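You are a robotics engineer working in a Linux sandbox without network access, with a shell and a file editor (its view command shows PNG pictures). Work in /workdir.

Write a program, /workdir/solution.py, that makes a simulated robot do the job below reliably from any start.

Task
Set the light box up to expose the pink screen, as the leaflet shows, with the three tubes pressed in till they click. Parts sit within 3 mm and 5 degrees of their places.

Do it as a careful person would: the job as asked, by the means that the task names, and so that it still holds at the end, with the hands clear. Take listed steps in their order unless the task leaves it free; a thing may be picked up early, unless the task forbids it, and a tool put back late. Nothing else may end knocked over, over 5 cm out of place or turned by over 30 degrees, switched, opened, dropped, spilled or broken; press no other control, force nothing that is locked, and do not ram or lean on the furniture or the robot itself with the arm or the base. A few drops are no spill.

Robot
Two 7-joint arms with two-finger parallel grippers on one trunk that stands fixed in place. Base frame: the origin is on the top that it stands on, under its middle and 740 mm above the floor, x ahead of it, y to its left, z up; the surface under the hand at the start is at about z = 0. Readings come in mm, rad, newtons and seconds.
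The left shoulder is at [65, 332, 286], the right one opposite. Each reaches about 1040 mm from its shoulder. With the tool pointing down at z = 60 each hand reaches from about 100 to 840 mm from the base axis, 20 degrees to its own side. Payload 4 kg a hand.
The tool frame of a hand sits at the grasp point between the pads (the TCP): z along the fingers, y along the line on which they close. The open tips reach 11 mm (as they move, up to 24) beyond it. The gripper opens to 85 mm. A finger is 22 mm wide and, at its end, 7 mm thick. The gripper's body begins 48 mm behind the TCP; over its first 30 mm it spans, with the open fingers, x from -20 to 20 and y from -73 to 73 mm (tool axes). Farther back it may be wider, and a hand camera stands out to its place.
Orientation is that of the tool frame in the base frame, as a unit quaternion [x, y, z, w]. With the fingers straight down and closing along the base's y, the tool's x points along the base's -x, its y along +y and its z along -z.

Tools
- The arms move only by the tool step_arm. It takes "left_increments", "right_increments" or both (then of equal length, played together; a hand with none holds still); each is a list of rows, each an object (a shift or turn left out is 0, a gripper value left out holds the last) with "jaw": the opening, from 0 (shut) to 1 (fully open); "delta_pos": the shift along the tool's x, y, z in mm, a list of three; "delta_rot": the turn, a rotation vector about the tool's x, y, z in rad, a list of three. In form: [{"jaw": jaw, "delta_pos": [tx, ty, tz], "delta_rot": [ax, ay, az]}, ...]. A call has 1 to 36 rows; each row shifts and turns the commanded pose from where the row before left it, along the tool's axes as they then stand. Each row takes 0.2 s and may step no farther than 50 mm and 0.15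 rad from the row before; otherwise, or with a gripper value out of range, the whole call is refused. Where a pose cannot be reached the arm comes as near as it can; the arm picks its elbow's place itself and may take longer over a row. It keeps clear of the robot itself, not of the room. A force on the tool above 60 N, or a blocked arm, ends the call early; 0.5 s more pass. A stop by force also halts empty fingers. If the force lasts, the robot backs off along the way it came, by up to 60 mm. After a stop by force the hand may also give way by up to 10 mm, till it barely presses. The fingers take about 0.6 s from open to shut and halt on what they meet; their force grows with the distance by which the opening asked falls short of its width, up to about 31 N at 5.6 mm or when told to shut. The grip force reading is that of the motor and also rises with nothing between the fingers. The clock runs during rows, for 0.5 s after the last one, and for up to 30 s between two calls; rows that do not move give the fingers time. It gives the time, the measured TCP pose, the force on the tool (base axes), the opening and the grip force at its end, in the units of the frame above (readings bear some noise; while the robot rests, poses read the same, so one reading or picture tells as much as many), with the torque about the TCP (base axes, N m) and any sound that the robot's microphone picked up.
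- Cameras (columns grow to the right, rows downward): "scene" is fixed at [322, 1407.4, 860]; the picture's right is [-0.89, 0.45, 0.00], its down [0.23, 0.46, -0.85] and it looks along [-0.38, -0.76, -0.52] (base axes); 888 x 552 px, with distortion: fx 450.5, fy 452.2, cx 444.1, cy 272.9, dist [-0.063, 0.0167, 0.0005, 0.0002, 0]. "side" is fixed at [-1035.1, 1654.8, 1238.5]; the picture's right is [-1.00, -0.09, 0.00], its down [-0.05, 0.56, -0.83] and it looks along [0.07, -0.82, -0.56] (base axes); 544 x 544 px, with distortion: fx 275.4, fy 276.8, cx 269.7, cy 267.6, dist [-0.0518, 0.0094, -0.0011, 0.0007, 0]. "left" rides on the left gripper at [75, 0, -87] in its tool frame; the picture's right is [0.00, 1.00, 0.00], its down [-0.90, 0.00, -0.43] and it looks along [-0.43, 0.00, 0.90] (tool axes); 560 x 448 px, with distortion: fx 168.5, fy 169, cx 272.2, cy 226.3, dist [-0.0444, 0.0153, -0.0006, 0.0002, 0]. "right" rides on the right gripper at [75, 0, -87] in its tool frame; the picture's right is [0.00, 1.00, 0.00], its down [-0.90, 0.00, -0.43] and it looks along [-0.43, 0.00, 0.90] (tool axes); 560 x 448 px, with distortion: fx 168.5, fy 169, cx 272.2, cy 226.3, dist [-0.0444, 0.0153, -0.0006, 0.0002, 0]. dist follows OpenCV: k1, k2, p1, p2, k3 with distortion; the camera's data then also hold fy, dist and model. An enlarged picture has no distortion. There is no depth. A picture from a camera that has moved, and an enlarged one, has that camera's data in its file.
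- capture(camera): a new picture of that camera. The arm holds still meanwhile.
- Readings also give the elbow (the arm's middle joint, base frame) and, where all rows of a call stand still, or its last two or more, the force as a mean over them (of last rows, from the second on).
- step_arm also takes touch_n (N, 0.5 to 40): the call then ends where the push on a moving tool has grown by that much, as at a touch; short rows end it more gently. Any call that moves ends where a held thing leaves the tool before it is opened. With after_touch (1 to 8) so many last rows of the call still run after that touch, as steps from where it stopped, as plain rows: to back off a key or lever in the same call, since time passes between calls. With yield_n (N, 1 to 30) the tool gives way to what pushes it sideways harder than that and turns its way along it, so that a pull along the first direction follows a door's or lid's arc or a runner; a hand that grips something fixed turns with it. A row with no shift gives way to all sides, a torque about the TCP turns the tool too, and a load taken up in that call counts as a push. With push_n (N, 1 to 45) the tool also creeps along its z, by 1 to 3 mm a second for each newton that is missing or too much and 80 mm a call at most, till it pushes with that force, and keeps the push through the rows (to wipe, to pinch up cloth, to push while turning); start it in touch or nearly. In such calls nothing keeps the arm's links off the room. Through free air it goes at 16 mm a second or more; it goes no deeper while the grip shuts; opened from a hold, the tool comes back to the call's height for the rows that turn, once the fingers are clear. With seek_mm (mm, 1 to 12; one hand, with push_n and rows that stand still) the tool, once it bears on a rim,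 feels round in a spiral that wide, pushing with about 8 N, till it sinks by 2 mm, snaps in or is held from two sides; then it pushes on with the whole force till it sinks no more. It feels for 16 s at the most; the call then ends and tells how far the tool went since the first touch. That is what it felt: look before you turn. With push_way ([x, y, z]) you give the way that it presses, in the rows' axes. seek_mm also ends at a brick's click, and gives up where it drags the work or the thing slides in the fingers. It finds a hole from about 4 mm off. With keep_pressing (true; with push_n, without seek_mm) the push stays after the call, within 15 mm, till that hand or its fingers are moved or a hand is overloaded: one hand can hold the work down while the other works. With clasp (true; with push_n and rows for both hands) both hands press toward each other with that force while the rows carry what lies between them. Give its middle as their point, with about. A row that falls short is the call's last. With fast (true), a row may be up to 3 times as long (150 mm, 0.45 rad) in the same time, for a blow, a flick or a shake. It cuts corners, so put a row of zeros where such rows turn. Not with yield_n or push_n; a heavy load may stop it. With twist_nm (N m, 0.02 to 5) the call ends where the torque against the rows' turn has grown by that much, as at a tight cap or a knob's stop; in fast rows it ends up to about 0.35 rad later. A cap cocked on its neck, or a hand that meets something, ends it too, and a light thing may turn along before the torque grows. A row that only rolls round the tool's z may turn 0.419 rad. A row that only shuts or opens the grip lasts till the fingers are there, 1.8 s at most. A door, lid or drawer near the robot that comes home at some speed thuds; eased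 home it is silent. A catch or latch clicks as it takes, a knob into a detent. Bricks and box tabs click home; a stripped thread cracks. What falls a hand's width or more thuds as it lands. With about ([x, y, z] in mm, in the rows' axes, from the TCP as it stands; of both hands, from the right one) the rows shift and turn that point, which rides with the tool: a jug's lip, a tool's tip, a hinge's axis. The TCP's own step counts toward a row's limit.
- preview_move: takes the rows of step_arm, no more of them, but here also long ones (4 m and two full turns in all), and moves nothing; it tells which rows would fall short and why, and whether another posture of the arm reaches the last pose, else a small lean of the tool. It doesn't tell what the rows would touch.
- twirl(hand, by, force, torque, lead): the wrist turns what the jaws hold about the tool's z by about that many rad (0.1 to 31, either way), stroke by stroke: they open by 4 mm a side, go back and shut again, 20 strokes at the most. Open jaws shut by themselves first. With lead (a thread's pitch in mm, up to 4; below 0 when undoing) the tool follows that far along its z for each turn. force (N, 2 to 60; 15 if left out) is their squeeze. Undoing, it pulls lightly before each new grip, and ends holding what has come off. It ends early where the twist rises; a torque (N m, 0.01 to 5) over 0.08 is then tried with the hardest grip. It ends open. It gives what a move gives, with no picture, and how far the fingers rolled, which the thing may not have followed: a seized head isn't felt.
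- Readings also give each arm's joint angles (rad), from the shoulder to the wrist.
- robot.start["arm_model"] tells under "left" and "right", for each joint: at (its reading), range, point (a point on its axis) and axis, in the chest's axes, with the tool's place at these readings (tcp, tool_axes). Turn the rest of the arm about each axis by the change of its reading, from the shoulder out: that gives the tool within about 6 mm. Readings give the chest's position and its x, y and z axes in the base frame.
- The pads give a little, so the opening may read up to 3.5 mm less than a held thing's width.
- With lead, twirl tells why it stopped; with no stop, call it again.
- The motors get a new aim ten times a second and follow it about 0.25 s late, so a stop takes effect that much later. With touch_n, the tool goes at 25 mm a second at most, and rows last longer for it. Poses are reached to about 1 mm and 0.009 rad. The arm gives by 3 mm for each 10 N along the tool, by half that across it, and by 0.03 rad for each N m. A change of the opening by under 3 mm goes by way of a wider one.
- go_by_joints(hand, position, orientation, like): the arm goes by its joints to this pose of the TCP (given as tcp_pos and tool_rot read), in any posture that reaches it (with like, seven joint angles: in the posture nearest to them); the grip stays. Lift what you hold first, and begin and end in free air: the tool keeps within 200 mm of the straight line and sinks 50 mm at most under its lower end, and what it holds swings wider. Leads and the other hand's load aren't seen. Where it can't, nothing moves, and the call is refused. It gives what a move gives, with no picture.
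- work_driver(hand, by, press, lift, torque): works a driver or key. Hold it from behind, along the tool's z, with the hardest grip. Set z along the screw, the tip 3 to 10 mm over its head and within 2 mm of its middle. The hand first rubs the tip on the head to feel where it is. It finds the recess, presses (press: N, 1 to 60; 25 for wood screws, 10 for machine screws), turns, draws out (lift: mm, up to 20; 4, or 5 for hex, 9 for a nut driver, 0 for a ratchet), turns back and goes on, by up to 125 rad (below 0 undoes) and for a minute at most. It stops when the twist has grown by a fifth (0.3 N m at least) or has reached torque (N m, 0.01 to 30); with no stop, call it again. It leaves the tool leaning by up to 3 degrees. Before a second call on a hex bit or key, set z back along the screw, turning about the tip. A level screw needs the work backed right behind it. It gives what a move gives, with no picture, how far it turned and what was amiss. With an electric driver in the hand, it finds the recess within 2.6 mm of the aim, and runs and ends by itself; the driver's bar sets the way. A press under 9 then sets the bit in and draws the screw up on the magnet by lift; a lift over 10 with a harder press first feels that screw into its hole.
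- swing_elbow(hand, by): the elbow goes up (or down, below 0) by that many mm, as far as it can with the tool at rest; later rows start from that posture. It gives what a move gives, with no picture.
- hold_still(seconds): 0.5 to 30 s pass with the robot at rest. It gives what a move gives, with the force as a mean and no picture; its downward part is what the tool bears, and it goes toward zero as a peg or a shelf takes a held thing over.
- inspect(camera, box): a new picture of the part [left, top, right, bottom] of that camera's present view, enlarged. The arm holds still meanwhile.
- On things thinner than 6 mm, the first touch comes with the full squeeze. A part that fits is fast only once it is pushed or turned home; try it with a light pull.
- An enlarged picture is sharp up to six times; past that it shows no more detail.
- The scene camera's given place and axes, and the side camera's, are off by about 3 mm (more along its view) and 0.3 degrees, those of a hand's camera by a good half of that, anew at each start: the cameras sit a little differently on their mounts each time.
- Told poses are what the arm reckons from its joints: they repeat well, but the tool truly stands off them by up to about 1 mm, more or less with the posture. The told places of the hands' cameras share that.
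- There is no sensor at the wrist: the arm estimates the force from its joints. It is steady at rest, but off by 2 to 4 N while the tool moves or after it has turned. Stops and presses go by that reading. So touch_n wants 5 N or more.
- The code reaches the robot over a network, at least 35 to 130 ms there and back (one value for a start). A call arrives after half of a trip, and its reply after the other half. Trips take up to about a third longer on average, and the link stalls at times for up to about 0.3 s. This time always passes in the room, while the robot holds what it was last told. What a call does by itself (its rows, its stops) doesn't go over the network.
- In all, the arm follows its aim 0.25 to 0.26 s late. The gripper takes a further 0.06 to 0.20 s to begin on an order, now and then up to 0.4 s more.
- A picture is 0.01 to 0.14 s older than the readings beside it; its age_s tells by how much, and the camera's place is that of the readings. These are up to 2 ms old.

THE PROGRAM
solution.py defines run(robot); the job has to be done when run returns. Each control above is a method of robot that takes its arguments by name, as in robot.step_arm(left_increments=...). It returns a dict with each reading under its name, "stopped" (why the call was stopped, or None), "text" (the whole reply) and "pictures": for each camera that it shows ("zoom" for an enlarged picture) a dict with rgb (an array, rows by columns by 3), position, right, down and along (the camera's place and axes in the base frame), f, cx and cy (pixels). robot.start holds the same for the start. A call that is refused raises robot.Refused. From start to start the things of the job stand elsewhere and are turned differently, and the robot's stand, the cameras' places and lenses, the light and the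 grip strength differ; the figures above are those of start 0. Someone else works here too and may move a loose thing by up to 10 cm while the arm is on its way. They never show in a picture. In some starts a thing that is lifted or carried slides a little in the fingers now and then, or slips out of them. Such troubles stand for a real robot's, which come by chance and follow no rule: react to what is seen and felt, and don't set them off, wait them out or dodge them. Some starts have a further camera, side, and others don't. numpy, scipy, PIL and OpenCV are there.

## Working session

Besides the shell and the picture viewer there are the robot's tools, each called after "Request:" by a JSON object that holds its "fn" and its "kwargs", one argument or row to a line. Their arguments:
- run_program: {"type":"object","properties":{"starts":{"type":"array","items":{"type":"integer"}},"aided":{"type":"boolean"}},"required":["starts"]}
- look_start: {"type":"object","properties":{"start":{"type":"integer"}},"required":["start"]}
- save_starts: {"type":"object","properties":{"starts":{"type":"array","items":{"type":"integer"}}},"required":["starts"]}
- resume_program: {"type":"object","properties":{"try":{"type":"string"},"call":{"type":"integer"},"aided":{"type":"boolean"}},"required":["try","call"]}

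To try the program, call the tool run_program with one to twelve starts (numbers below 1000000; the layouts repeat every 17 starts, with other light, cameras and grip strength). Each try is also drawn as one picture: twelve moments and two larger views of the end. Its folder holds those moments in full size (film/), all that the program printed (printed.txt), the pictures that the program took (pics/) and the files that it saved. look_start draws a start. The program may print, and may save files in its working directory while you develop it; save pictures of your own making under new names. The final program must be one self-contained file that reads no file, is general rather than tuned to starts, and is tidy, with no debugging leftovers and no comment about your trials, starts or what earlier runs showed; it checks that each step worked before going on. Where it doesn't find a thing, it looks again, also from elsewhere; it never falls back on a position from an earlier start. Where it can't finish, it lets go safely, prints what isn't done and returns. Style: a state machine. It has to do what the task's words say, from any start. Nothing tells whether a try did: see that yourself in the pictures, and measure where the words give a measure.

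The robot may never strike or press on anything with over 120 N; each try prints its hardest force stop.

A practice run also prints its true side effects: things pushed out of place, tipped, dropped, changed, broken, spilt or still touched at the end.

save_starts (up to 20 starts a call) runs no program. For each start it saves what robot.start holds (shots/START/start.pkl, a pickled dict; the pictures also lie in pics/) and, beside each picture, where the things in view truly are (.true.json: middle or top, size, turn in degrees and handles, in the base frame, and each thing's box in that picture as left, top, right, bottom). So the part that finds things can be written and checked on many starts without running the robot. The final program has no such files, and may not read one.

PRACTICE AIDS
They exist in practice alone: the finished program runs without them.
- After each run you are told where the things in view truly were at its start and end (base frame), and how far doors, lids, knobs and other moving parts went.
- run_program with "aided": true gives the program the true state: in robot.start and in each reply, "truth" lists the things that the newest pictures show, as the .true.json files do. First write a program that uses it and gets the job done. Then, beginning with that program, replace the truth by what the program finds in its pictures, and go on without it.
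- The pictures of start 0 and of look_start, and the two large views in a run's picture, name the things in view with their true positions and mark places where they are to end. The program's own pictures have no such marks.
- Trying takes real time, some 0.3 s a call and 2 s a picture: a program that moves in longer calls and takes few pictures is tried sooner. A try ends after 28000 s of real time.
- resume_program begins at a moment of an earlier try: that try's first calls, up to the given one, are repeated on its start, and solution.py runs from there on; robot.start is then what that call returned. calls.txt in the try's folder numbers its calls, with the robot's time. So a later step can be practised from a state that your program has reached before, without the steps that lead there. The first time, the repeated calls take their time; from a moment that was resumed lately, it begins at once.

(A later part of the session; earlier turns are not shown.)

```bash
cd /workdir; cat src/p6_job.py
```

```text
# ---------------------------------------------------------------- the job

# A step of the leaflet: the part, what it goes on, its seats there, and how high over a seat they first meet.
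Step = namedtuple("Step", "shape base seats entry")
STEPS = [Step(TUBE, BOX, [shift(0, row, CLIP_HEIGHT) for row in CLIP_ROWS], 21.0),
         Step(GLASS, BOX, [shift(z=RIM)], PIN_TOP - RIM),
         Step(SCREEN, GLASS, [shift(z=PANE_TOP)], GLASS.top - PANE_TOP),
         Step(PAD, SCREEN, [shift(z=MESH_TOP)], SCREEN.top - MESH_TOP),
         Step(RING, PAD, [shift(x, 0, PAD_TOP) for x in (PEG_X, -PEG_X)], PEG_TOP - PAD_TOP)]
PARTS = [step.shape for step in STEPS]
BOARDS = [TUBE_BOARD, PAD_BOARD]

# For each thing: how many there are, the usual height of its origin, and how far a first guess at its pose may be off.
Sought = namedtuple("Sought", "count level spread")
SOUGHT = {BOX: Sought(1, 0, (3, 3, 1, 0.3, 0.3, 2)),
          GLASS: Sought(1, 6, (3, 3, 4, 2, 2, 2)),
          SCREEN: Sought(1, 6, (3, 3, 4, 2.5, 2.5, 2)),
          PAD: Sought(1, 5, (3, 3, 4, 3.5, 3.5, 3)),
          UPTURNED_PAD: Sought(1, 40, (4, 4, 4, 5, 4, 4)),
          TUBE: Sought(3, 12, (3, 3, 4, 0, 4, 3)),
          RING: Sought(2, 4, (4, 4, 4, 12, 12, 0)),
          LYING_RING: Sought(1, 24, (4, 4, 4, 0, 6, 12)),
          PAD_BOARD: Sought(1, 0, (4, 4, 0.3, 0, 0, 2)),
          TUBE_BOARD: Sought(1, 0, (4, 4, 0.3, 0, 0, 2)),
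          LEAFLET: Sought(1, 0, (8, 8, 0.3, 0, 0, 2))}
BASE_SPREAD = (2, 2, 0.7, 0.25, 0.25, 0.5)
BELIEVABLE, SURE = 0.25, 0.42         # scores
MOST_SETBACKS = 15


def survey_poses(hand, visit):
    """Where a hand looks from; each further visit is from other places."""
    side = SIDES[hand]
    x, y, z = ((350, 0, 290), (290, 60, 290), (420, -60, 290))[visit % 3]
    along = [pointing_down(x, side * (y + offset), z, -side * np.pi / 2) for offset in (20, 220, 420)]
    return along + [pointing_down(x - 90, side * (y + 130), z, np.pi)]


def tidied(shape, pose):
    """A measured pose with a tube's roll taken out, a ring's top upward, and not sunk into the table."""
    if shape is TUBE:
        pose = rolled_upright(pose)
    elif shape is RING and pose[2, 2] < -0.55:
        pose = pose @ FLIP
    return raised(pose, max(0, -0.7 - apply(pose, shape.skin)[:, 2].min()))


def sighting(shape, pose, views, others):
    """What the views make of the guess that a thing of that shape lies at that pose."""
    if not toppled(shape, pose):
        return confirm(Thing(shape, pose), views, SOUGHT[shape].spread, others)
    if shape is PAD:
        seen = sighting(UPTURNED_PAD, pose, views, others)
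        return Thing(PAD, seen.pose, seen.score)
    seen = sighting(LYING_RING, rolled_upright(pose @ inverse(AS_RING)), views, others)
    return Thing(RING, rolled_upright(seen.pose) @ AS_RING, seen.score)


def search(shape, views, area, others, level, guesses=()):
    """The shape's believable poses in the area, the best first, that are not taken up by its twins or the box."""
    twins = [other.pose for other in others if other.shape is shape]
    poses = likely_poses(shape, views, area, level, 4 + 2 * SOUGHT[shape].count, twins) + list(guesses)
    if shape in (BOX, GLASS):
        poses += [pose @ turn(Z, np.pi) for pose in poses]
    found = [sighting(shape, pose, views, others) for pose in poses]
    kept = []
    for thing in sorted(found, key=lambda thing: -thing.score):
        points = apply(thing.pose, shape.skin)
        solids = [other for other in kept + others if other.shape in (shape, BOX)]
        if thing.score > BELIEVABLE and all(solid.distance(points).min() > -3.5 for solid in solids):
            kept.append(Thing(shape, tidied(shape, thing.pose), thing.score))
    return kept


def lying_ring_guesses(views, area, level, count):
    poses = likely_poses(LYING_RING, views, area, level, count)
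    return [pose @ turn(Z, yaw) @ AS_RING for pose in poses for yaw in np.arange(4) * np.pi / 4]


def places_after_fall(shape, views, place, others):
    """Guesses at where a part lies that was lost at that place, with known things of its colour left out of view."""
    lookalikes = (RING, GLASS, BOX, LEAFLET) if shape is RING else (shape,)
    views = [view.without([thing for thing in others if thing.shape in lookalikes]) for view in views]
    guesses = fallen_poses(shape, views, place, others)
    if shape is PAD:
        guesses += fallen_poses(UPTURNED_PAD, views, place, others)
    if shape is RING:
        guesses += [pose @ AS_RING for pose in fallen_poses(LYING_RING, views, place, others)]
        guesses += lying_ring_guesses(views, TABLE_AREA, SOUGHT[LYING_RING].level, 12)
    return guesses


def search_boards(views, others):
    """The two boards, which look much alike: the best pair that lies apart, else the best one."""
    found = [search(shape, views, TABLE_AREA, others, 0) for shape in BOARDS]
    choices = [[a, b] for a, b in itertools.product(*found) if gap_between(a.pose, b.pose)[0] > 200]
    choices += [boards[:1] for boards in found]
    return max(choices, key=lambda boards: sum(thing.score for thing in boards))


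def misfit(shape, pose, seat):
    """How far a part is from a seat: sideways and in height (mm), and in angle (degrees)."""
    local = inverse(seat) @ pose
    if shape is RING:
        angle = tilt_of(local)
    elif shape is TUBE:
        angle = np.arccos(min(1.0, abs(local[0, 0])))
    else:
        angle = min(gap_between(alike, local)[1] for alike in alike_poses(shape, np.eye(4)))
    return np.hypot(local[0, 3], local[1, 3]), abs(local[2, 3]), np.degrees(angle)


def lies_on(part, box):
    points = apply(inverse(box.pose) @ part.pose, part.shape.supports)
    return np.all(np.abs(points[:, :2]) < BOX.bounds[:2, 1] - 5, axis=1).any()


def sits_in(part, seat):
    limits = {TUBE: (3.0, 5.0, 4.0), RING: (4.5, 3.0, 5.0)}.get(part.shape, (3.0, 3.0, 2.0))
    return bool(np.all(np.less(misfit(part.shape, part.pose, seat), limits)))


class Job:
    """The state machine. Each state is a method that gives the next state, or None at the end."""

    def __init__(self, robot):
        self.arms = {hand: Arm(robot, hand) for hand in HANDS}
        self.arm = self.arms["right"]
        self.things = [Thing(STAND, np.eye(4))]
        self.seated = {}              # part -> index of its seat
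        self.setbacks = 0             # since the last part was seated
        self.shunned = []             # the (hand, tool pose) of each grip tried since then
        self.surveys = 0
        self.close_views = []         # of the place where the part was just sought in vain
        self.tubes_redone = False
        self.step = STEPS[0]
        self.part = self.plan = None
        self.staging = False          # whether the part goes to the table instead of its seat
        self.held = None              # the held part in the tool frame
        self.pinched = None           # the part's point that was between the fingertips when they shut
        self.rest_push = 0.0          # the force reading while the held part touches nothing
        self.tries = 0                # at seating the held part

    def run(self):
        state = self.survey
        while state and self.setbacks < MOST_SETBACKS:
            try:
                state = state()
            except Trouble as trouble:
                print(f"{state.__name__}: {trouble}")
                self.setbacks += 1
                state = self.recover
        self.finish()

    # ---- what is known

    def all_of(self, shape):
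        return [thing for thing in self.things if thing.shape is shape]

    def others(self, *things):
        return [thing for thing in self.things if thing not in things]

    def seated_of(self, shape):
        return [seat for part, seat in self.seated.items() if part.shape is shape]

    @property
    def base(self):
        return self.all_of(self.step.base)[0]

    @property
    def stack(self):
        return self.all_of(BOX) + list(self.seated)

    def move_stack(self, base_pose):
        """Takes the base to lie at that pose, with all that is fitted under and in it."""
        change = base_pose @ inverse(self.base.pose)
        for thing in self.stack:
            thing.pose = change @ thing.pose

    def measure_base(self, views):
        """Measures what the part goes on, unless that is the box under the glass; tells if it could."""
        seen = fit(self.base, views, BASE_SPREAD, self.others(self.base))
        if seen.score > 0.3 and self.part.shape is not GLASS:
            self.move_stack(seen.pose)
        return seen.score > 0.3

    def free_seats(self):
        taken = self.seated_of(self.step.shape)
        return {index: self.base.pose @ seat for index, seat in enumerate(self.step.seats) if index not in taken}

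    def find_again(self, thing, views):
        """A thing's pose, sought at and around its last place; None if it is not in sight."""
        reach = 125 + np.hypot(*thing.shape.bounds[:2, 1])
        area = [(middle - reach, middle + reach) for middle in thing.position[:2]]
        guesses = [thing.pose]
        if thing.shape is RING and toppled(RING, thing.pose):
            guesses += lying_ring_guesses(views, area, thing.position[2], 3)
        for found in search(thing.shape, views, area, self.others(thing), thing.position[2], guesses):
            if found.score > SURE or gap_between(found.pose, thing.pose)[0] < 12:
                return min(alike_poses(thing.shape, found.pose), key=lambda pose: gap_between(pose, thing.pose)[1])
        return None

    def find_all(self, shape, views, before):
        """The things of that shape not yet in place, given all things as they were last known.

        A thing that a later step needs may just be covered, and is then taken to lie where it lay.
        Any other is also sought where it may have fallen. If it is not found it gets the score 0,
        and its pose then only tells the next survey where to search most closely.
        """
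        count = SOUGHT[shape].count - len(self.all_of(shape))
        known = [thing for thing in before if thing.shape is shape and thing not in self.things]
        guesses = [thing.pose for thing in known]
        found = search(shape, views, TABLE_AREA, self.things, SOUGHT[shape].level, guesses) if count else []
        sure = [thing for thing in found if thing.score > SURE]
        lost = [thing for thing in known if all(gap_between(thing.pose, other.pose)[0] > 12 for other in sure)]
        if known and shape is not self.step.shape and all(thing.score for thing in lost):
            return (sure + lost)[:count]
        if lost and shape in PARTS:
            for thing in lost:
                rest = [other for other in before if other.score and other is not thing]
                guesses += places_after_fall(shape, views, thing.position, rest)
            found = search(shape, views, TABLE_AREA, self.things, SOUGHT[shape].level, guesses)
        unseen = [thing.pose for thing in lost] + [shift(*np.mean(TABLE_AREA, 1))] * count
        return (found + [Thing(shape, pose, 0.0) for pose in unseen])[:count]

    def plan_for(self, part, seats):
        """How to move the part to a seat or, when staging, to a free place."""
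        others = self.others(part)
        goals = staging_goals(part, others) if self.staging else [] if toppled(part.shape, part.pose) else seats
        return plan_move(part, goals, others, self.arm.hand, self.shunned)

    def holds_part(self):
        return self.held is not None and -5 < self.arm.width - self.plan.grip.width < 3

    def measure_held(self, views):
        """Measures how the part lies in the fingers, between whose pads it can slide and turn; tells if it could."""
        arm, held = self.arm, self.held
        if not self.holds_part():
            raise Trouble(f"the {held.shape.name} has left the fingers")
        guess = Thing(held.shape, arm.pose @ held.pose)
        pivot = inverse(held.pose) @ shift(z=finger_reach(arm.width) - 6)
        sag, swivel = {GLASS: (1.8, 0.6), SCREEN: (0.7, 0.3), PAD: (0.4, 1.0)}.get(held.shape, (0.4, 0.4))
        steady, slid = (fit(guess, views, spread, self.stack, pivot=pivot) for spread in (
            (1, 0.4, 1, sag, 1.5, swivel), (4, 0.4, 4, sag, 6, swivel * (4 if held.shape is PAD else 1))))
        hanging = apply(inverse(arm.pose) @ slid.pose, self.pinched)[2] > finger_reach(arm.width) - 3.5
        best = slid if hanging and slid.score > steady.score + 0.05 else steady
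        self.part.pose = best.pose if best.score > BELIEVABLE else guess.pose
        held.pose = inverse(arm.pose) @ self.part.pose
        return best.score > BELIEVABLE

    # ---- moving

    def rise(self, arm):
        """Takes an empty hand up to where it may go by its joints."""
        if arm.pose[2, 3] < HIGH - 10:
            arm.follow([self.high_over(arm.hand, arm.pose)])

    def high_over(self, hand, tool):
        """The pose from which a hand comes down to that one: behind or over it, or else nearer the open room."""
        def merit(pose):
            way = [blend(pose, tool, share) for share in (0, 0.25, 0.5, 0.75)]
            return np.sum([(strain(hand, on) < np.inf, hand_room(on, 85, self.things) > 0) for on in way])

        height = max(0, HIGH - tool[2, 3])
        inward = unit((OPEN_ROOM[hand] - tool)[:2, 3])
        poses = [backed_off(tool, height / max(-tool[2, 2], 0.5)), raised(tool, height)]
        return max((shift(*aside * inward) @ pose for aside in (0, 40, 90) for pose in poses), key=merit)

    def park(self, arm):
        if not arm.parked:
            self.rise(arm)
            arm.fly(PARKS[arm.hand])
            arm.parked = True

    def take_up(self, hand):
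        """Makes that hand the working one, with the other out of its way."""
        for arm in self.arms.values():
            if arm.hand != hand:
                self.park(arm)
        self.arm = self.arms[hand]

    def travel(self, goal):
        """Takes the empty working hand to goal: a short way directly, a long one from above."""
        arm = self.arm
        near = np.all(np.less(gap_between(arm.pose, goal), (150, 0.8)))
        poses = route(arm.hand, arm.pose, goal, arm.width, self.things) if near else None
        if poses is None:
            self.rise(arm)
            arm.fly(self.high_over(arm.hand, goal))
        arm.go(*poses or [goal])

    def vantage(self, tool):
        """A pose behind and beside that one, from which the camera sees the place from another side."""
        poses = [backed_off(tool, back) @ shift(y=aside) for back in (120, 90) for aside in (55, -55)]
        usable = [pose for pose in poses if hand_room(pose, self.arm.width, self.things) > 10]
        return min(usable + [backed_off(tool, HOVER)], key=lambda pose: round(min(strain(self.arm.hand, pose), 99) / 2))

    def look_twice(self, tool):
        """Measures the part from two places behind that tool pose; tells whether it lay as expected."""
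        part, expected, looks = self.part, self.part.pose, []
< truncated lines 303-316 >
...goal, height):
        return raised(tool_for(self.held.shape, goal, inverse(self.held.pose)), height)

    def way_to(self, goal, height):
        """The poses that carry the held part to that height over goal, with room for it to droop."""
        arm, shape = self.arm, self.held.shape
        droop = DROOP.get(shape, 0)
        load = Thing(shape, inverse(arm.pose) @ raised(arm.pose @ self.held.pose, -droop))
        poses = route(arm.hand, arm.pose, self.tool_over(goal, height + droop), arm.width, self.others(self.part), load)
        if poses is None:
            raise Trouble(f"no way to carry the {shape.name}")
        return poses

    def let_go(self):
        """Opens the fingers a little, with no load on them."""
        arm = self.arm
        arm.ease(self.rest_push + (0 if self.part.shape is TUBE else 3))
        self.part.pose = tidied(self.part.shape, arm.pose @ self.held.pose)
        self.held = None
        arm.set_jaws(max(arm.width, self.plan.grip.width) + 9)

    def draw_back(self):
        self.arm.follow([backed_off(self.arm.aim, 24)], step=6)
        self.arm.follow([backed_off(self.arm.aim, HOVER - 24)])

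    # ---- states

    def survey(self):
        """Looks over the whole table with both hands and finds the things not yet in place."""
        views = []
        for hand in sorted(HANDS, key=lambda hand: hand != self.arm.hand):
            self.take_up(hand)
            arm = self.arm
            self.rise(arm)
            arm.set_jaws(85)
            shots = []
            for pose in survey_poses(hand, self.surveys):
                arm.fly(pose)
                shots.append((arm.picture(), arm.pose))
            arm.mount = calibrate_mount([picture for picture, _ in shots])
            views += [View(picture, tool, arm.mount, arm.width) for picture, tool in shots]
        self.surveys += 1
        before, self.things = self.things, self.all_of(STAND) + (self.stack if self.seated else [])
        base_pose = self.find_again(self.base, views) if self.seated else None
        if base_pose is not None:
            self.move_stack(base_pose)
        for shape in [BOX, LEAFLET] + PARTS[1:-1] + [TUBE, RING]:
            self.things += self.find_all(shape, self.close_views * (shape is self.step.shape) + views, before)
        self.things += search_boards(views, self.things)
        self.close_views = []
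        missing = [thing.shape.name for thing in self.things if not thing.score and thing.shape is not LEAFLET]
        self.things = [thing for thing in self.things if thing.score or thing.shape is not LEAFLET]
        if missing:
            raise Trouble("not found: " + ", ".join(missing))
        return self.choose

    def choose(self):
        """Picks the next part by the leaflet's order, first one that lies on the box, and plans how to move it."""
        clicked_in = sum(arm.clicks for arm in self.arms.values())
        if clicked_in < len(self.seated) and not self.seated_of(GLASS) and not self.tubes_redone:
            print("choose: a tube has popped out of its clips")
            self.seated, self.tubes_redone = {}, True
        steps = [step for step in STEPS if set(self.all_of(step.shape)) - set(self.seated)]
        if not steps:
            return None
        self.step = steps[0]
        loose = [part for part in self.all_of(self.step.shape) if part not in self.seated]
        loose = [part for part in loose if lies_on(part, self.stack[0])] or loose
        seats = [(0.01 * index, pose) for index, seat in self.free_seats().items()
                 for pose in alike_poses(self.step.shape, seat)]
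        for self.staging in (False, True):
            plans = [(self.plan_for(part, seats), part) for part in loose]
            plans = [(plan, part) for plan, part in plans if plan]
            if plans:
                self.plan, self.part = min(plans, key=lambda pair: pair[0].cost)
                return self.sight_pins if self.part.shape is GLASS and not self.staging else self.approach
        self.part = loose[0]
        return self.push

    def sight_pins(self):
        """Measures the box with the hand that is to bring the glass, which will hide it."""
        box, plan = self.base, self.plan
        self.take_up(plan.hand)
        self.arm.set_jaws(85)
        tool, views = plan.goal @ plan.grip.pose, []
        for pose in (self.vantage(raised(tool, 30)), backed_off(tool, HOVER)):
            self.travel(pose)
            views += self.arm.look(outline(box))
        seen = fit(box, views, SOUGHT[BOX].spread, self.others(box))
        if seen.score < 0.35:
            raise Trouble("the light box cannot be made out")
        self.plan = plan._replace(goal=seen.pose @ inverse(box.pose) @ plan.goal)
        self.move_stack(seen.pose)
        as_known, opposite = (fit(Thing(PINS, box.pose @ turn(Z, yaw)), views, (0.3, 0.3, 0.3, 0, 0, 0.1),
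                                  self.others(box)).score for yaw in (0, np.pi))
        if opposite < as_known + 0.2:
            return self.approach
        box.pose = box.pose @ turn(Z, np.pi)
        self.setbacks += 1
        return self.choose

    def push(self):
        """Slides a tube that no grip can reach."""
        part = self.part
        push = plan_push(part, self.others(part)) if part.shape is TUBE else None
        if push is None:
            return self.make_room
        _, hand, opening, start, end = push
        self.take_up(hand)
        arm, planned_for = self.arm, part.position
        self.setbacks += 1
        arm.set_jaws(85)
        if not self.look_twice(shift(*(part.position - start[:3, 3]) * (1, 1, 0)) @ raised(start, 45)):
            return self.choose
        start, end = (shift(*(part.position - planned_for) * (1, 1, 0)) @ pose for pose in (start, end))
        arm.set_jaws(opening)
        self.travel(backed_off(start, HOVER))
        arm.go(backed_off(start, 32), within=0.9)
        if arm.feel(start) > 4:
            raise Trouble("the fingers met something beside the tube")
        arm.feel(end, 8)
        way = (arm.pose[:3, 3] - start[:3, 3]) * (1, 1, 0)
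        part.pose = shift(*unit(way) * max(0, np.linalg.norm(way) - 10)) @ part.pose
        arm.follow([blend(arm.aim, start, 3 / max(gap_between(arm.aim, start)[0], 3))])
        self.draw_back()
        return self.choose

    def make_room(self):
        """Plans to put aside a loose neighbour of a part that cannot be got at."""
        stuck = self.part
        points = apply(stuck.pose, stuck.shape.skin)
        gaps = {thing: thing.distance(points).min() for thing in self.others(stuck, *self.seated)}
        neighbours = [thing for thing, gap in gaps.items() if gap < 60 and thing.shape in PARTS]
        for part in sorted(neighbours, key=gaps.get)[:2]:
            self.plan, self.part = self.plan_for(part, []), part
            if self.plan:
                return self.approach
        raise Trouble(f"no way to get at the {stuck.shape.name}")

    def approach(self):
        """Brings the open hand over the part and makes sure of where the part lies."""
        part, grip = self.part, self.plan.grip
        self.take_up(self.plan.hand)
        self.arm.set_jaws(grip.opening)
        self.shunned.append((self.plan.hand, part.pose @ grip.pose))
        as_expected = self.look_twice(part.pose @ grip.pose)
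        cost = visit_cost(self.arm.hand, part.pose @ grip.pose, grip.opening - 2, self.others(part), LIFT, [part])
        if as_expected and cost < np.inf:
            return self.grip
        self.shunned.pop()
        self.setbacks += 0.5
        return self.choose

    def grip(self):
        """Lowers the fingers round the part, shuts them and lifts it."""
        arm, part, grip = self.arm, self.part, self.plan.grip
        tool = part.pose @ grip.pose
        arm.go(backed_off(tool, 32), within=0.9)
        left = arm.feel(tool)
        if left > 2.5:
            raise Trouble(f"the fingers met something {left:.0f} mm before their place")
        arm.set_jaws(0)
        if not -5 < arm.width - grip.width < 3:
            raise Trouble(f"the fingers shut to {arm.width:.1f} mm, not {grip.width:.0f}")
        in_hand = inverse(arm.pose) @ part.pose
        in_hand[1, 3] = inverse(grip.pose)[1, 3]
        self.held, self.tries = Thing(part.shape, in_hand), 0
        self.pinched = apply(inverse(in_hand), finger_reach(grip.width) * Z)
        arm.lift(LIFT + DROOP.get(part.shape, 0) / 2)
        return self.carry

    def carry(self):
        """Carries the part low over the table to above its place."""
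        self.measure_held(self.arm.look())
        self.arm.go(*self.way_to(self.plan.goal, 25 if self.staging else self.step.entry + 22))
        return self.put_down if self.staging else self.align

    def put_down(self):
        """Sets the part down on the table to grip it anew; one that is left to tip over is sought again."""
        self.measure_held(self.arm.look())
        self.rest_push = self.arm.push
        self.arm.feel(self.tool_over(self.plan.goal, -BOARD_TOP))
        self.let_go()
        self.draw_back()
        self.setbacks += 1
        return self.choose if tilt_of(self.plan.goal) < 0.1 else self.survey

    def align(self):
        """Lines the part up just over its seat, measuring both in the same pictures."""
        arm, base = self.arm, self.base
        seat = inverse(base.pose) @ self.plan.goal
        for look in range(5):
            held = Thing(self.held.shape, arm.pose @ self.held.pose)
            views = arm.look(np.r_[outline(held), outline(base)] if look else None)
            if not self.measure_held(views):
                raise Trouble(f"the {held.shape.name} cannot be made out in the fingers")
            if not self.measure_base(views):
                raise Trouble(f"the {base.shape.name} cannot be made out")
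            self.plan = self.plan._replace(goal=base.pose @ seat)
            over = self.tool_over(self.plan.goal, self.step.entry + 5)
            distance, angle = gap_between(arm.pose, over)
            arm.go(over, within=1.0)
            if look and distance < 2 and angle < 0.025:
                return self.seat
        raise Trouble(f"the {self.part.shape.name} does not come to rest in the fingers")

    def seat(self):
        """Lowers the part till its seat bears it."""
        arm, part, goal = self.arm, self.part, self.plan.goal
        self.rest_push, arm.clicked = arm.push, False
        self.tries += 1
        arm.feel(self.tool_over(goal, -5), 14 if part.shape is TUBE else 7)
        self.measure_held(arm.look())
        if arm.clicked and part.shape is TUBE or misfit(part.shape, part.pose, goal)[1] < 2.5:
            return self.release if self.step.base is BOX else self.centre
        if self.tries >= 4:
            raise Trouble(f"the {part.shape.name} does not go in")
        print(f"seat: the {part.shape.name} stopped short of its seat")
        arm.follow([raised(arm.aim, goal[2, 3] + self.step.entry + 15 - part.position[2])], step=6)
        return self.align

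    def centre(self):
        """Slides the seated part to its place as reckoned from the glass, lest the play in the stack add up."""
        arm, part, glass = self.arm, self.part, self.all_of(GLASS)[0]
        for _ in range(3):
            views = arm.look(outline(glass))
            self.measure_held(views)
            seen = fit(glass, views, BASE_SPREAD, self.others(glass))
            ways = [(apply(seen.pose, seat[:3, 3]) - part.position)[:2] for seat in self.step.seats]
            way = min(ways, key=np.linalg.norm)
            if seen.score < 0.5 or np.linalg.norm(way) < (1.2 if part.shape is RING else 0.7):
                break
            goal = shift(*way.clip(-1.5, 1.5)) @ arm.aim
            arm.follow([raised(arm.aim, 3), raised(goal, 3), goal])
        return self.release

    def release(self):
        """Lets go of the seated part; a tube has to have clicked and to stay so."""
        self.let_go()
        return self.press if self.part.shape is TUBE and not self.arm.clicked else self.check

    def press(self):
        """Takes the tube in its clips again and presses it down."""
        arm = self.arm
        self.tries += 1
        if self.tries > 7:
            raise Trouble("the tube does not click in")
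        self.rest_push = arm.push
        arm.set_jaws(0)
        self.held = Thing(TUBE, inverse(arm.pose) @ self.part.pose)
        arm.press(12 + 3 * self.tries)
        return self.release

    def check(self):
        """Sees whether the part sits in its place."""
        arm, part = self.arm, self.part
        self.draw_back()
        arm.set_jaws(85)
        views = arm.look(np.r_[outline(part), outline(self.base)])
        self.measure_base(views)
        seen = fit(part, views, np.multiply(SOUGHT[part.shape].spread, 0.4), self.others(part))
        part.pose = seen.pose
        for index, seat in self.free_seats().items():
            if seen.score > 0.3 and sits_in(part, seat) and (arm.clicked or part.shape is not TUBE):
                self.seated[part], self.setbacks, self.shunned = index, 0, []
                print(f"the {part.shape.name} is in place")
                return self.choose
        raise Trouble(f"the {part.shape.name} does not sit right")

    def recover(self):
        """Empties the hand and takes it clear, to begin anew from a look over the table."""
        arm = self.arm
        arm.rest()
        if self.holds_part():
            self.put_back()
        elif self.held:
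            self.part.pose, self.held = arm.pose @ self.held.pose, None
        elif arm.reading("grip_force") > 10:
            arm.set_jaws(arm.width + 9)
        self.draw_back()
        return self.survey

    def put_back(self):
        """Lays the held part down on a free place nearby, or else right below."""
        arm, part, others = self.arm, self.part, self.others(self.part)
        try:
            arm.follow([raised(arm.aim, 25)], step=6)
            part.pose = arm.pose @ self.held.pose
            _, place = best_goal(arm.hand, part, self.plan.grip, staging_goals(part, others), others, np.inf)
            if place is not None:
                arm.follow(self.way_to(place, 25), touch_n=12)
        except Trouble as trouble:
            print(f"put_back: {trouble}")
        self.rest_push = arm.push
        arm.feel(raised(arm.aim, 15 - arm.aim[2, 3]))
        self.let_go()

    def finish(self):
        """Takes both hands clear and tells what is not done."""
        for action in [self.recover] * bool(self.held) + [partial(self.park, arm) for arm in self.arms.values()]:
            try:
                action()
            except Trouble as trouble:
                print(f"finish: {trouble}")
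        undone = [shape.name for shape in PARTS for _ in range(SOUGHT[shape].count - len(self.seated_of(shape)))]
        print("not done: " + ", ".join(undone) if undone else "the light box is set up")


def run(robot):
    Job(robot).run()
```

```bash
cd /workdir; ls runs/037_start1009/*.pkl; for n in 2 3; do python dev/resume_world.py 037_1009 $n; done; cat /tmp/bash_jobs.1000/560f71e27ae2/stdout | head
```

```text
runs/037_start1009/fits.pkl
runs/037_start1009/v000.pkl
runs/037_start1009/v001.pkl
runs/037_start1009/v002.pkl
runs/037_start1009/v003.pkl
runs/037_start1009/v004.pkl
runs/037_start1009/v005.pkl
runs/037_start1009/v006.pkl
runs/037_start1009/v007.pkl
runs/037_start1009/v008.pkl
runs/037_start1009/v009.pkl
runs/037_start1009/v010.pkl
runs/037_start1009/v011.pkl
runs/037_start1009/v012.pkl
runs/037_start1009/v013.pkl
runs/037_start1009/v014.pkl
runs/037_start1009/v015.pkl
runs/037_start1009/v016.pkl
runs/037_start1009/v017.pkl
runs/037_start1009/v018.pkl
runs/037_start1009/v019.pkl
runs/037_start1009/v020.pkl
runs/037_start1009/v021.pkl
runs/037_start1009/v022.pkl
runs/037_start1009/v023.pkl
runs/037_start1009/v024.pkl
runs/037_start1009/v025.pkl
runs/037_start1009/v026.pkl
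runs/037_start1009/v027.pkl
runs/037_start1009/v028.pkl
runs/037_start1009/v029.pkl
runs/037_start1009/v030.pkl
runs/037_start1009/v031.pkl
runs/037_start1009/v032.pkl
runs/037_start1009/v033.pkl
runs/037_start1009/v034.pkl
runs/037_start1009/v035.pkl
runs/037_start1009/v036.pkl
runs/037_start1009/v037.pkl
runs/037_start1009/v038.pkl
runs/037_start1009/v039.pkl
runs/037_start1009/v040.pkl
runs/037_start1009/v041.pkl
runs/037_start1009/v042.pkl
runs/037_start1009/v043.pkl
runs/037_start1009/v044.pkl
runs/037_start1009/v045.pkl
runs/037_start1009/v046.pkl
runs/037_start1009/v047.pkl
runs/037_start1009/v048.pkl
runs/037_start1009/v049.pkl
runs/037_start1009/v050.pkl
runs/037_start1009/v051.pkl
runs/037_start1009/v052.pkl
runs/037_start1009/v053.pkl
runs/037_start1009/v054.pkl
runs/037_start1009/v055.pkl
runs/037_start1009/v056.pkl
runs/037_start1009/v057.pkl
runs/037_start1009/v058.pkl
runs/037_start1009/v059.pkl
runs/037_start1009/v060.pkl
runs/037_start1009/v061.pkl
runs/037_start1009/v062.pkl
runs/037_start1009/v063.pkl
runs/037_start1009/v064.pkl
runs/037_start1009/v065.pkl
runs/037_start1009/v066.pkl
runs/037_start1009/v067.pkl
runs/037_start1009/v068.pkl
runs/037_start1009/v069.pkl
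runs/037_start1009/v070.pkl
runs/037_start1009/v071.pkl
runs/037_start1009/v072.pkl
runs/037_start1009/v073.pkl
runs/037_start1009/v074.pkl
runs/037_start1009/v075.pkl
runs/037_start1009/v076.pkl
runs/037_start1009/v077.pkl
runs/037_start1009/v078.pkl
runs/037_start1009/v079.pkl
runs/037_start1009/v080.pkl
runs/037_start1009/v081.pkl
runs/037_start1009/v082.pkl
runs/037_start1009/v083.pkl
runs/037_start1009/v084.pkl
runs/037_start1009/v085.pkl
runs/037_start1009/v086.pkl
runs/037_start1009/v087.pkl
runs/037_start1009/v088.pkl
runs/037_start1009/v089.pkl
runs/037_start1009/v090.pkl
runs/037_start1009/v091.pkl
runs/037_start1009/v092.pkl
runs/037_start1009/v093.pkl
runs/037_start1009/v094.pkl
runs/037_start1009/v095.pkl
runs/037_start1009/v096.pkl
runs/037_start1009/v097.pkl
runs/037_start1009/v098.pkl
runs/037_start1009/v099.pkl
runs/037_start1009/v100.pkl
runs/037_start1009/v101.pkl
runs/037_start1009/v102.pkl
runs/037_start1009/v103.pkl
runs/037_start1009/v104.pkl
runs/037_start1009/v105.pkl
runs/037_start1009/v106.pkl
runs/037_start1009/v107.pkl
runs/037_start1009/v108.pkl
runs/037_start1009/v109.pkl
runs/037_start1009/v110.pkl
runs/037_start1009/v111.pkl
runs/037_start1009/v112.pkl
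runs/037_start1009/v113.pkl
runs/037_start1009/v114.pkl
runs/037_start1009/v115.pkl
runs/037_start1009/v116.pkl
runs/037_start1009/v117.pkl
runs/037_start1009/v118.pkl
runs/037_start1009/v119.pkl
runs/037_start1009/v120.pkl
runs/037_start1009/v121.pkl
runs/037_start1009/v122.pkl
runs/037_start1009/v123.pkl
runs/037_start1009/v124.pkl
runs/037_start1009/v125.pkl
runs/037_start1009/v126.pkl
runs/037_start1009/v127.pkl
runs/037_start1009/v128.pkl
runs/037_start1009/v129.pkl
runs/037_start1009/v130.pkl
runs/037_start1009/v131.pkl
runs/037_start1009/v132.pkl
runs/037_start1009/v133.pkl
runs/037_start1009/v134.pkl
runs/037_start1009/v135.pkl
runs/037_start1009/v136.pkl
runs/037_start1009/v137.pkl
runs/037_start1009/v138.pkl
runs/037_start1009/v139.pkl
runs/037_start1009/v140.pkl
runs/037_start1009/v141.pkl
runs/037_start1009/v142.pkl
runs/037_start1009/v143.pkl
runs/037_start1009/v144.pkl
runs/037_start1009/v145.pkl
runs/037_start1009/v146.pkl
runs/037_start1009/v147.pkl
runs/037_start1009/v148.pkl
runs/037_start1009/v149.pkl
runs/037_start1009/v150.pkl
runs/037_start1009/v151.pkl
runs/037_start1009/v152.pkl
runs/037_start1009/v153.pkl
runs/037_start1009/v154.pkl
runs/037_start1009/v155.pkl
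runs/037_start1009/v156.pkl
runs/037_start1009/v157.pkl
runs/037_start1009/v158.pkl
runs/037_start1009/v159.pkl
runs/037_start1009/v160.pkl
runs/037_start1009/v161.pkl
runs/037_start1009/v162.pkl
runs/037_start1009/v163.pkl
runs/037_start1009/v164.pkl
runs/037_start1009/v165.pkl
runs/037_start1009/v166.pkl
runs/037_start1009/v167.pkl
runs/037_start1009/v168.pkl
runs/037_start1009/v169.pkl
runs/037_start1009/v170.pkl
runs/037_start1009/v171.pkl
runs/037_start1009/v172.pkl
runs/037_start1009/v173.pkl
runs/037_start1009/v174.pkl
runs/037_start1009/v175.pkl
runs/037_start1009/v176.pkl
runs/037_start1009/v177.pkl
runs/037_start1009/v178.pkl
runs/037_start1009/v179.pkl
runs/037_start1009/v180.pkl
runs/037_start1009/v181.pkl
runs/037_start1009/v182.pkl
runs/037_start1009/v183.pkl
runs/037_start1009/v184.pkl
runs/037_start1009/v185.pkl
runs/037_start1009/v186.pkl
runs/037_start1009/v187.pkl
runs/037_start1009/v188.pkl
runs/037_start1009/v189.pkl
runs/037_start1009/v190.pkl
runs/037_start1009/v191.pkl
runs/037_start1009/v192.pkl
runs/037_start1009/v193.pkl
runs/037_start1009/v194.pkl
runs/037_start1009/v195.pkl
runs/037_start1009/world01.pkl
runs/037_start1009/world02.pkl
runs/037_start1009/world03.pkl
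runs/037_start1009/world04.pkl
runs/037_start1009/world05.pkl
runs/037_start1009/world06.pkl
runs/037_start1009/world07.pkl
tube [('stand', [0.0, 0.0, 0.0], None), ('light box', [361.0, 165.0, -0.0], None), ('tube', [361.0, 166.0, 31.0], 0), ('leaflet', [638.0, 191.0, 0.0], None), ('film glass', [432.0, 519.0, 8.0], None), ('screen', [387.0, -94.0, 9.0], None), ('pad', [148.0, -74.0, 6.0], None), ('tube', [486.0, 216.0, 8.0], None), ('tube', [152.0, 486.0, 8.0], None), ('ring', [214.0, -234.0, 8.0], None), ('ring', [284.0, -247.0, 9.0], None), ('tube board', [322.0, 487.0, -0.0], None), ('pad board', [343.0, -125.0, 0.0], None)]
tube [('stand', [0.0, 0.0, 0.0], None), ('light box', [361.0, 166.0, -0.0], None), ('tube', [361.0, 167.0, 31.0], 0), ('tube', [405.0, 166.0, 29.0], 1), ('leaflet', [635.0, 182.0, -0.0], None), ('film glass', [432.0, 519.0, 9.0], None), ('screen', [387.0, -94.0, 8.0], None), ('pad', [146.0, -74.0, 3.0], None), ('tube', [151.0, 487.0, 7.0], None), ('ring', [214.0, -234.0, 9.0], None), ('ring', [285.0, -247.0, 9.0], None), ('tube board', [324.0, 487.0, -0.0], None), ('pad board', [343.0, -124.0, 0.0], None)]
```

Request:
{"fn": "resume_program", "kwargs": {
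  "try": "037_start1009",
  "call": 170,
  "aided": true
}}

```text
start 1009: the program ran to its end; ended at 947 s after 399 calls; force stops 0; side effects: none; picture: runs/038_start1009/film.png
truly, at the start (base frame, mm): framed film glass middle [432.0, 519.0, 17.0], turned 3.0 degrees; coated screen middle [387.0, -95.0, 21.0], turned 142.0 degrees; pressure pad middle [146.0, -75.0, 40.0], turned 117.0 degrees; ring weight middle [214.0, -235.0, 23.0], turned -142.0 degrees; ring weight middle [284.0, -254.0, 21.0], turned -117.0 degrees; lamp tube middle [189.0, 192.0, 8.0], turned 85.0 degrees; lamp tube middle [142.0, 535.0, 14.0], turned -44.0 degrees; lamp tube middle [485.0, 216.0, 8.0], turned -80.0 degrees; tube board middle [323.0, 488.0, 12.0], turned -96.0 degrees; light box middle [361.0, 165.0, 33.0], turned -90.0 degrees; blue t-shirt middle [380.0, 782.0, 36.0], its own corners (two of the hem, then the upper outer ends) [[301.0, 782.0, 2.0], [373.0, 793.0, 2.0], [428.0, 690.0, 1.0], [326.0, 865.0, 1.0]], the middle of its top edge [463.0, 769.0, 5.0], 19% lying open; light box leaflet middle [635.0, 184.0, 133.0], turned -91.0 degrees; pad board middle [343.0, -125.0, 5.0], turned -93.0 degrees
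truly, at the end (base frame, mm): framed film glass middle [360.0, 166.0, 60.0], turned -90.0 degrees; coated screen middle [361.0, 166.0, 69.0], turned 90.0 degrees; pressure pad middle [361.0, 167.0, 92.0], turned 90.0 degrees; ring weight middle [361.0, 204.0, 100.0], turned -53.0 degrees; ring weight middle [361.0, 129.0, 100.0], turned 7.0 degrees; lamp tube middle [361.0, 165.0, 30.0], turned 90.0 degrees; lamp tube middle [317.0, 165.0, 30.0], turned 90.0 degrees; lamp tube middle [405.0, 165.0, 30.0], turned 90.0 degrees; white tray middle [98.0, -530.0, 18.0], turned -90.0 degrees; tube board middle [323.0, 488.0, 12.0], turned -96.0 degrees; folded green shorts middle [367.0, -520.0, 24.0], turned -89.0 degrees; folded green shorts middle [359.0, -523.0, 8.0], turned -91.0 degrees
grip: stopped in row 5 (left hand): the held thing left the tool; the commanded pose is now the measured one
the tube is in place
the film glass is in place
the screen is in place
the pad is in place
the ring is in place
seat: the ring stopped short of its seat
seat: the ring stopped short of its seat
seat: the ring stopped short of its seat
the ring is in place
the light box is set up
```

```bash
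cd /workdir; cat /tmp/bash_jobs.1000/560f71e27ae2/stdout | cut -c1-600 | head -8; grep -nE "^==|TROUBLE|plan |TRUE" runs/038_start1009/log.txt | cut -c1-200 | head -70
```

```text
Counter({'grip': 51, 'along': 34, 'aside': 6, 'aside (old none)': 4, 'none (old none)': 2})
[(0, [164.0, 353.0]), (6, [146.0, 431.0])]
1:== survey  cpu 0
2-  12.0 l go_b 0 [80.3, 545.0, 340.3] F[4.1, 2.4, -1.2] w85
--
107:== survey tube cpu 40
108-  209.2 l step 3 [180.8, 483.2, 250.2] F[1.3, 0.6, -2.1]
--
1:== survey  cpu 0
22:   TRUE [([361.0, 165.0, 30.0], 90.0, 11), ([152.0, 486.0, 8.0], -97.0, 121), ([405.0, 165.0, 30.0], 90.0, 15)]
24:== choose  cpu 17
25:== push tube cpu 20
41:== choose tube cpu 28
42:   plan tube [139.8 488.2   8.2] yaw 82.7 tilt -0.0 sc 0.56 left cost 2.4 at [-0.3  0.  -0.8] lean 24 open 31  [317.  164.5  29.6]
43:== approach tube cpu 28
49:== choose tube cpu 31
50:   plan tube [140.  487.4   7.8] yaw 83.2 tilt -0.4 sc 0.56 left cost 2.4 at [-0.3  0.  -0.8] lean 24 open 31  [317.  164.5  29.6]
51:== approach tube cpu 31
57:== grip tube cpu 34
62:!! TROUBLE stopped in row 5 (left hand): the held thing left the tool; the commanded pose is now the measured one
63:== recover tube cpu 34
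66:== survey tube cpu 34
88:   TRUE [([361.0, 165.0, 30.0], 90.0, 11), ([139.0, 488.0, 8.0], -97.0, 27), ([405.0, 165.0, 30.0], 90.0, 15)]
90:== choose tube cpu 64
91:   plan tube [138.2 488.3   7.5] yaw -97.0 tilt 0.2 sc 0.65 left cost 4.5 at [24.3  0.  -0.8] lean 24 open 31  [317.5 164.6  29.9]
92:== approach tube cpu 64
101:== grip tube cpu 67
106:== carry tube cpu 67
110:== align tube cpu 67
119:== seat tube cpu 67
124:== release tube cpu 67
126:== press tube cpu 67
130:== release tube cpu 67
132:== check tube cpu 67
139:== choose tube cpu 68
140:   plan film glass [432.4 518.9   7.9] yaw 2.9 tilt 0.3 sc 0.82 left cost 0.0 at [104.8  74.5   4.6] lean 0 open 52.8  [361.2 164.3  51.4]
141:== sight_pins film glass cpu 68
149:== approach film glass cpu 68
158:== grip film glass cpu 72
163:== carry film glass cpu 72
167:== align film glass cpu 73
176:== seat film glass cpu 73
181:== release film glass cpu 73
183:== check film glass cpu 73
190:== choose film glass cpu 73
191:   plan screen [386.5 -94.2   8.5] yaw 141.7 tilt 0.8 sc 0.77 left cost 0.2 at [  0.  -61.5  12.8] lean 0 open 36  [360.7 165.8  56.7]
192:== approach screen cpu 74
201:== grip screen cpu 77
208:== carry screen cpu 77
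212:== align screen cpu 77
222:== seat screen cpu 77
227:== centre screen cpu 77
231:== release screen cpu 77
233:== check screen cpu 77
240:== choose screen cpu 77
241:   plan pad [148.3 -74.6   5.9] yaw 117.2 tilt 3.4 sc 0.61 left cost 0.1 at [38.   0.  36.3] lean 0 open 31.4  [360.8 166.3  57.2]
242:== approach pad cpu 78
251:== grip pad cpu 80
256:== carry pad cpu 80
261:== align pad cpu 81
270:== seat pad cpu 81
275:== centre pad cpu 81
283:== release pad cpu 82
285:== check pad cpu 82
292:== choose pad cpu 82
293:   plan ring [ 214.1 -233.8    8.1] yaw -0.0 tilt 0.6 sc 0.70 left cost 1.2 at [0.  0.  4.2] lean 0 open 58  [361.4 204.7  85.7]
294:== approach ring cpu 82
303:== grip ring cpu 83
309:== carry ring cpu 83
313:== align ring cpu 84
322:== seat ring cpu 84
327:== centre ring cpu 84
331:== release ring cpu 84
333:== check ring cpu 84
340:== choose ring cpu 84
341:   plan ring [ 284.4 -247.3    8.6] yaw -0.6 tilt 26.4 sc 0.51 right cost 1.5 at [-2.6 -0.7  7.1] lean 15 open 58  [361.1 128.7  86. ]
342:== approach ring cpu 84
352:== grip ring cpu 85
```

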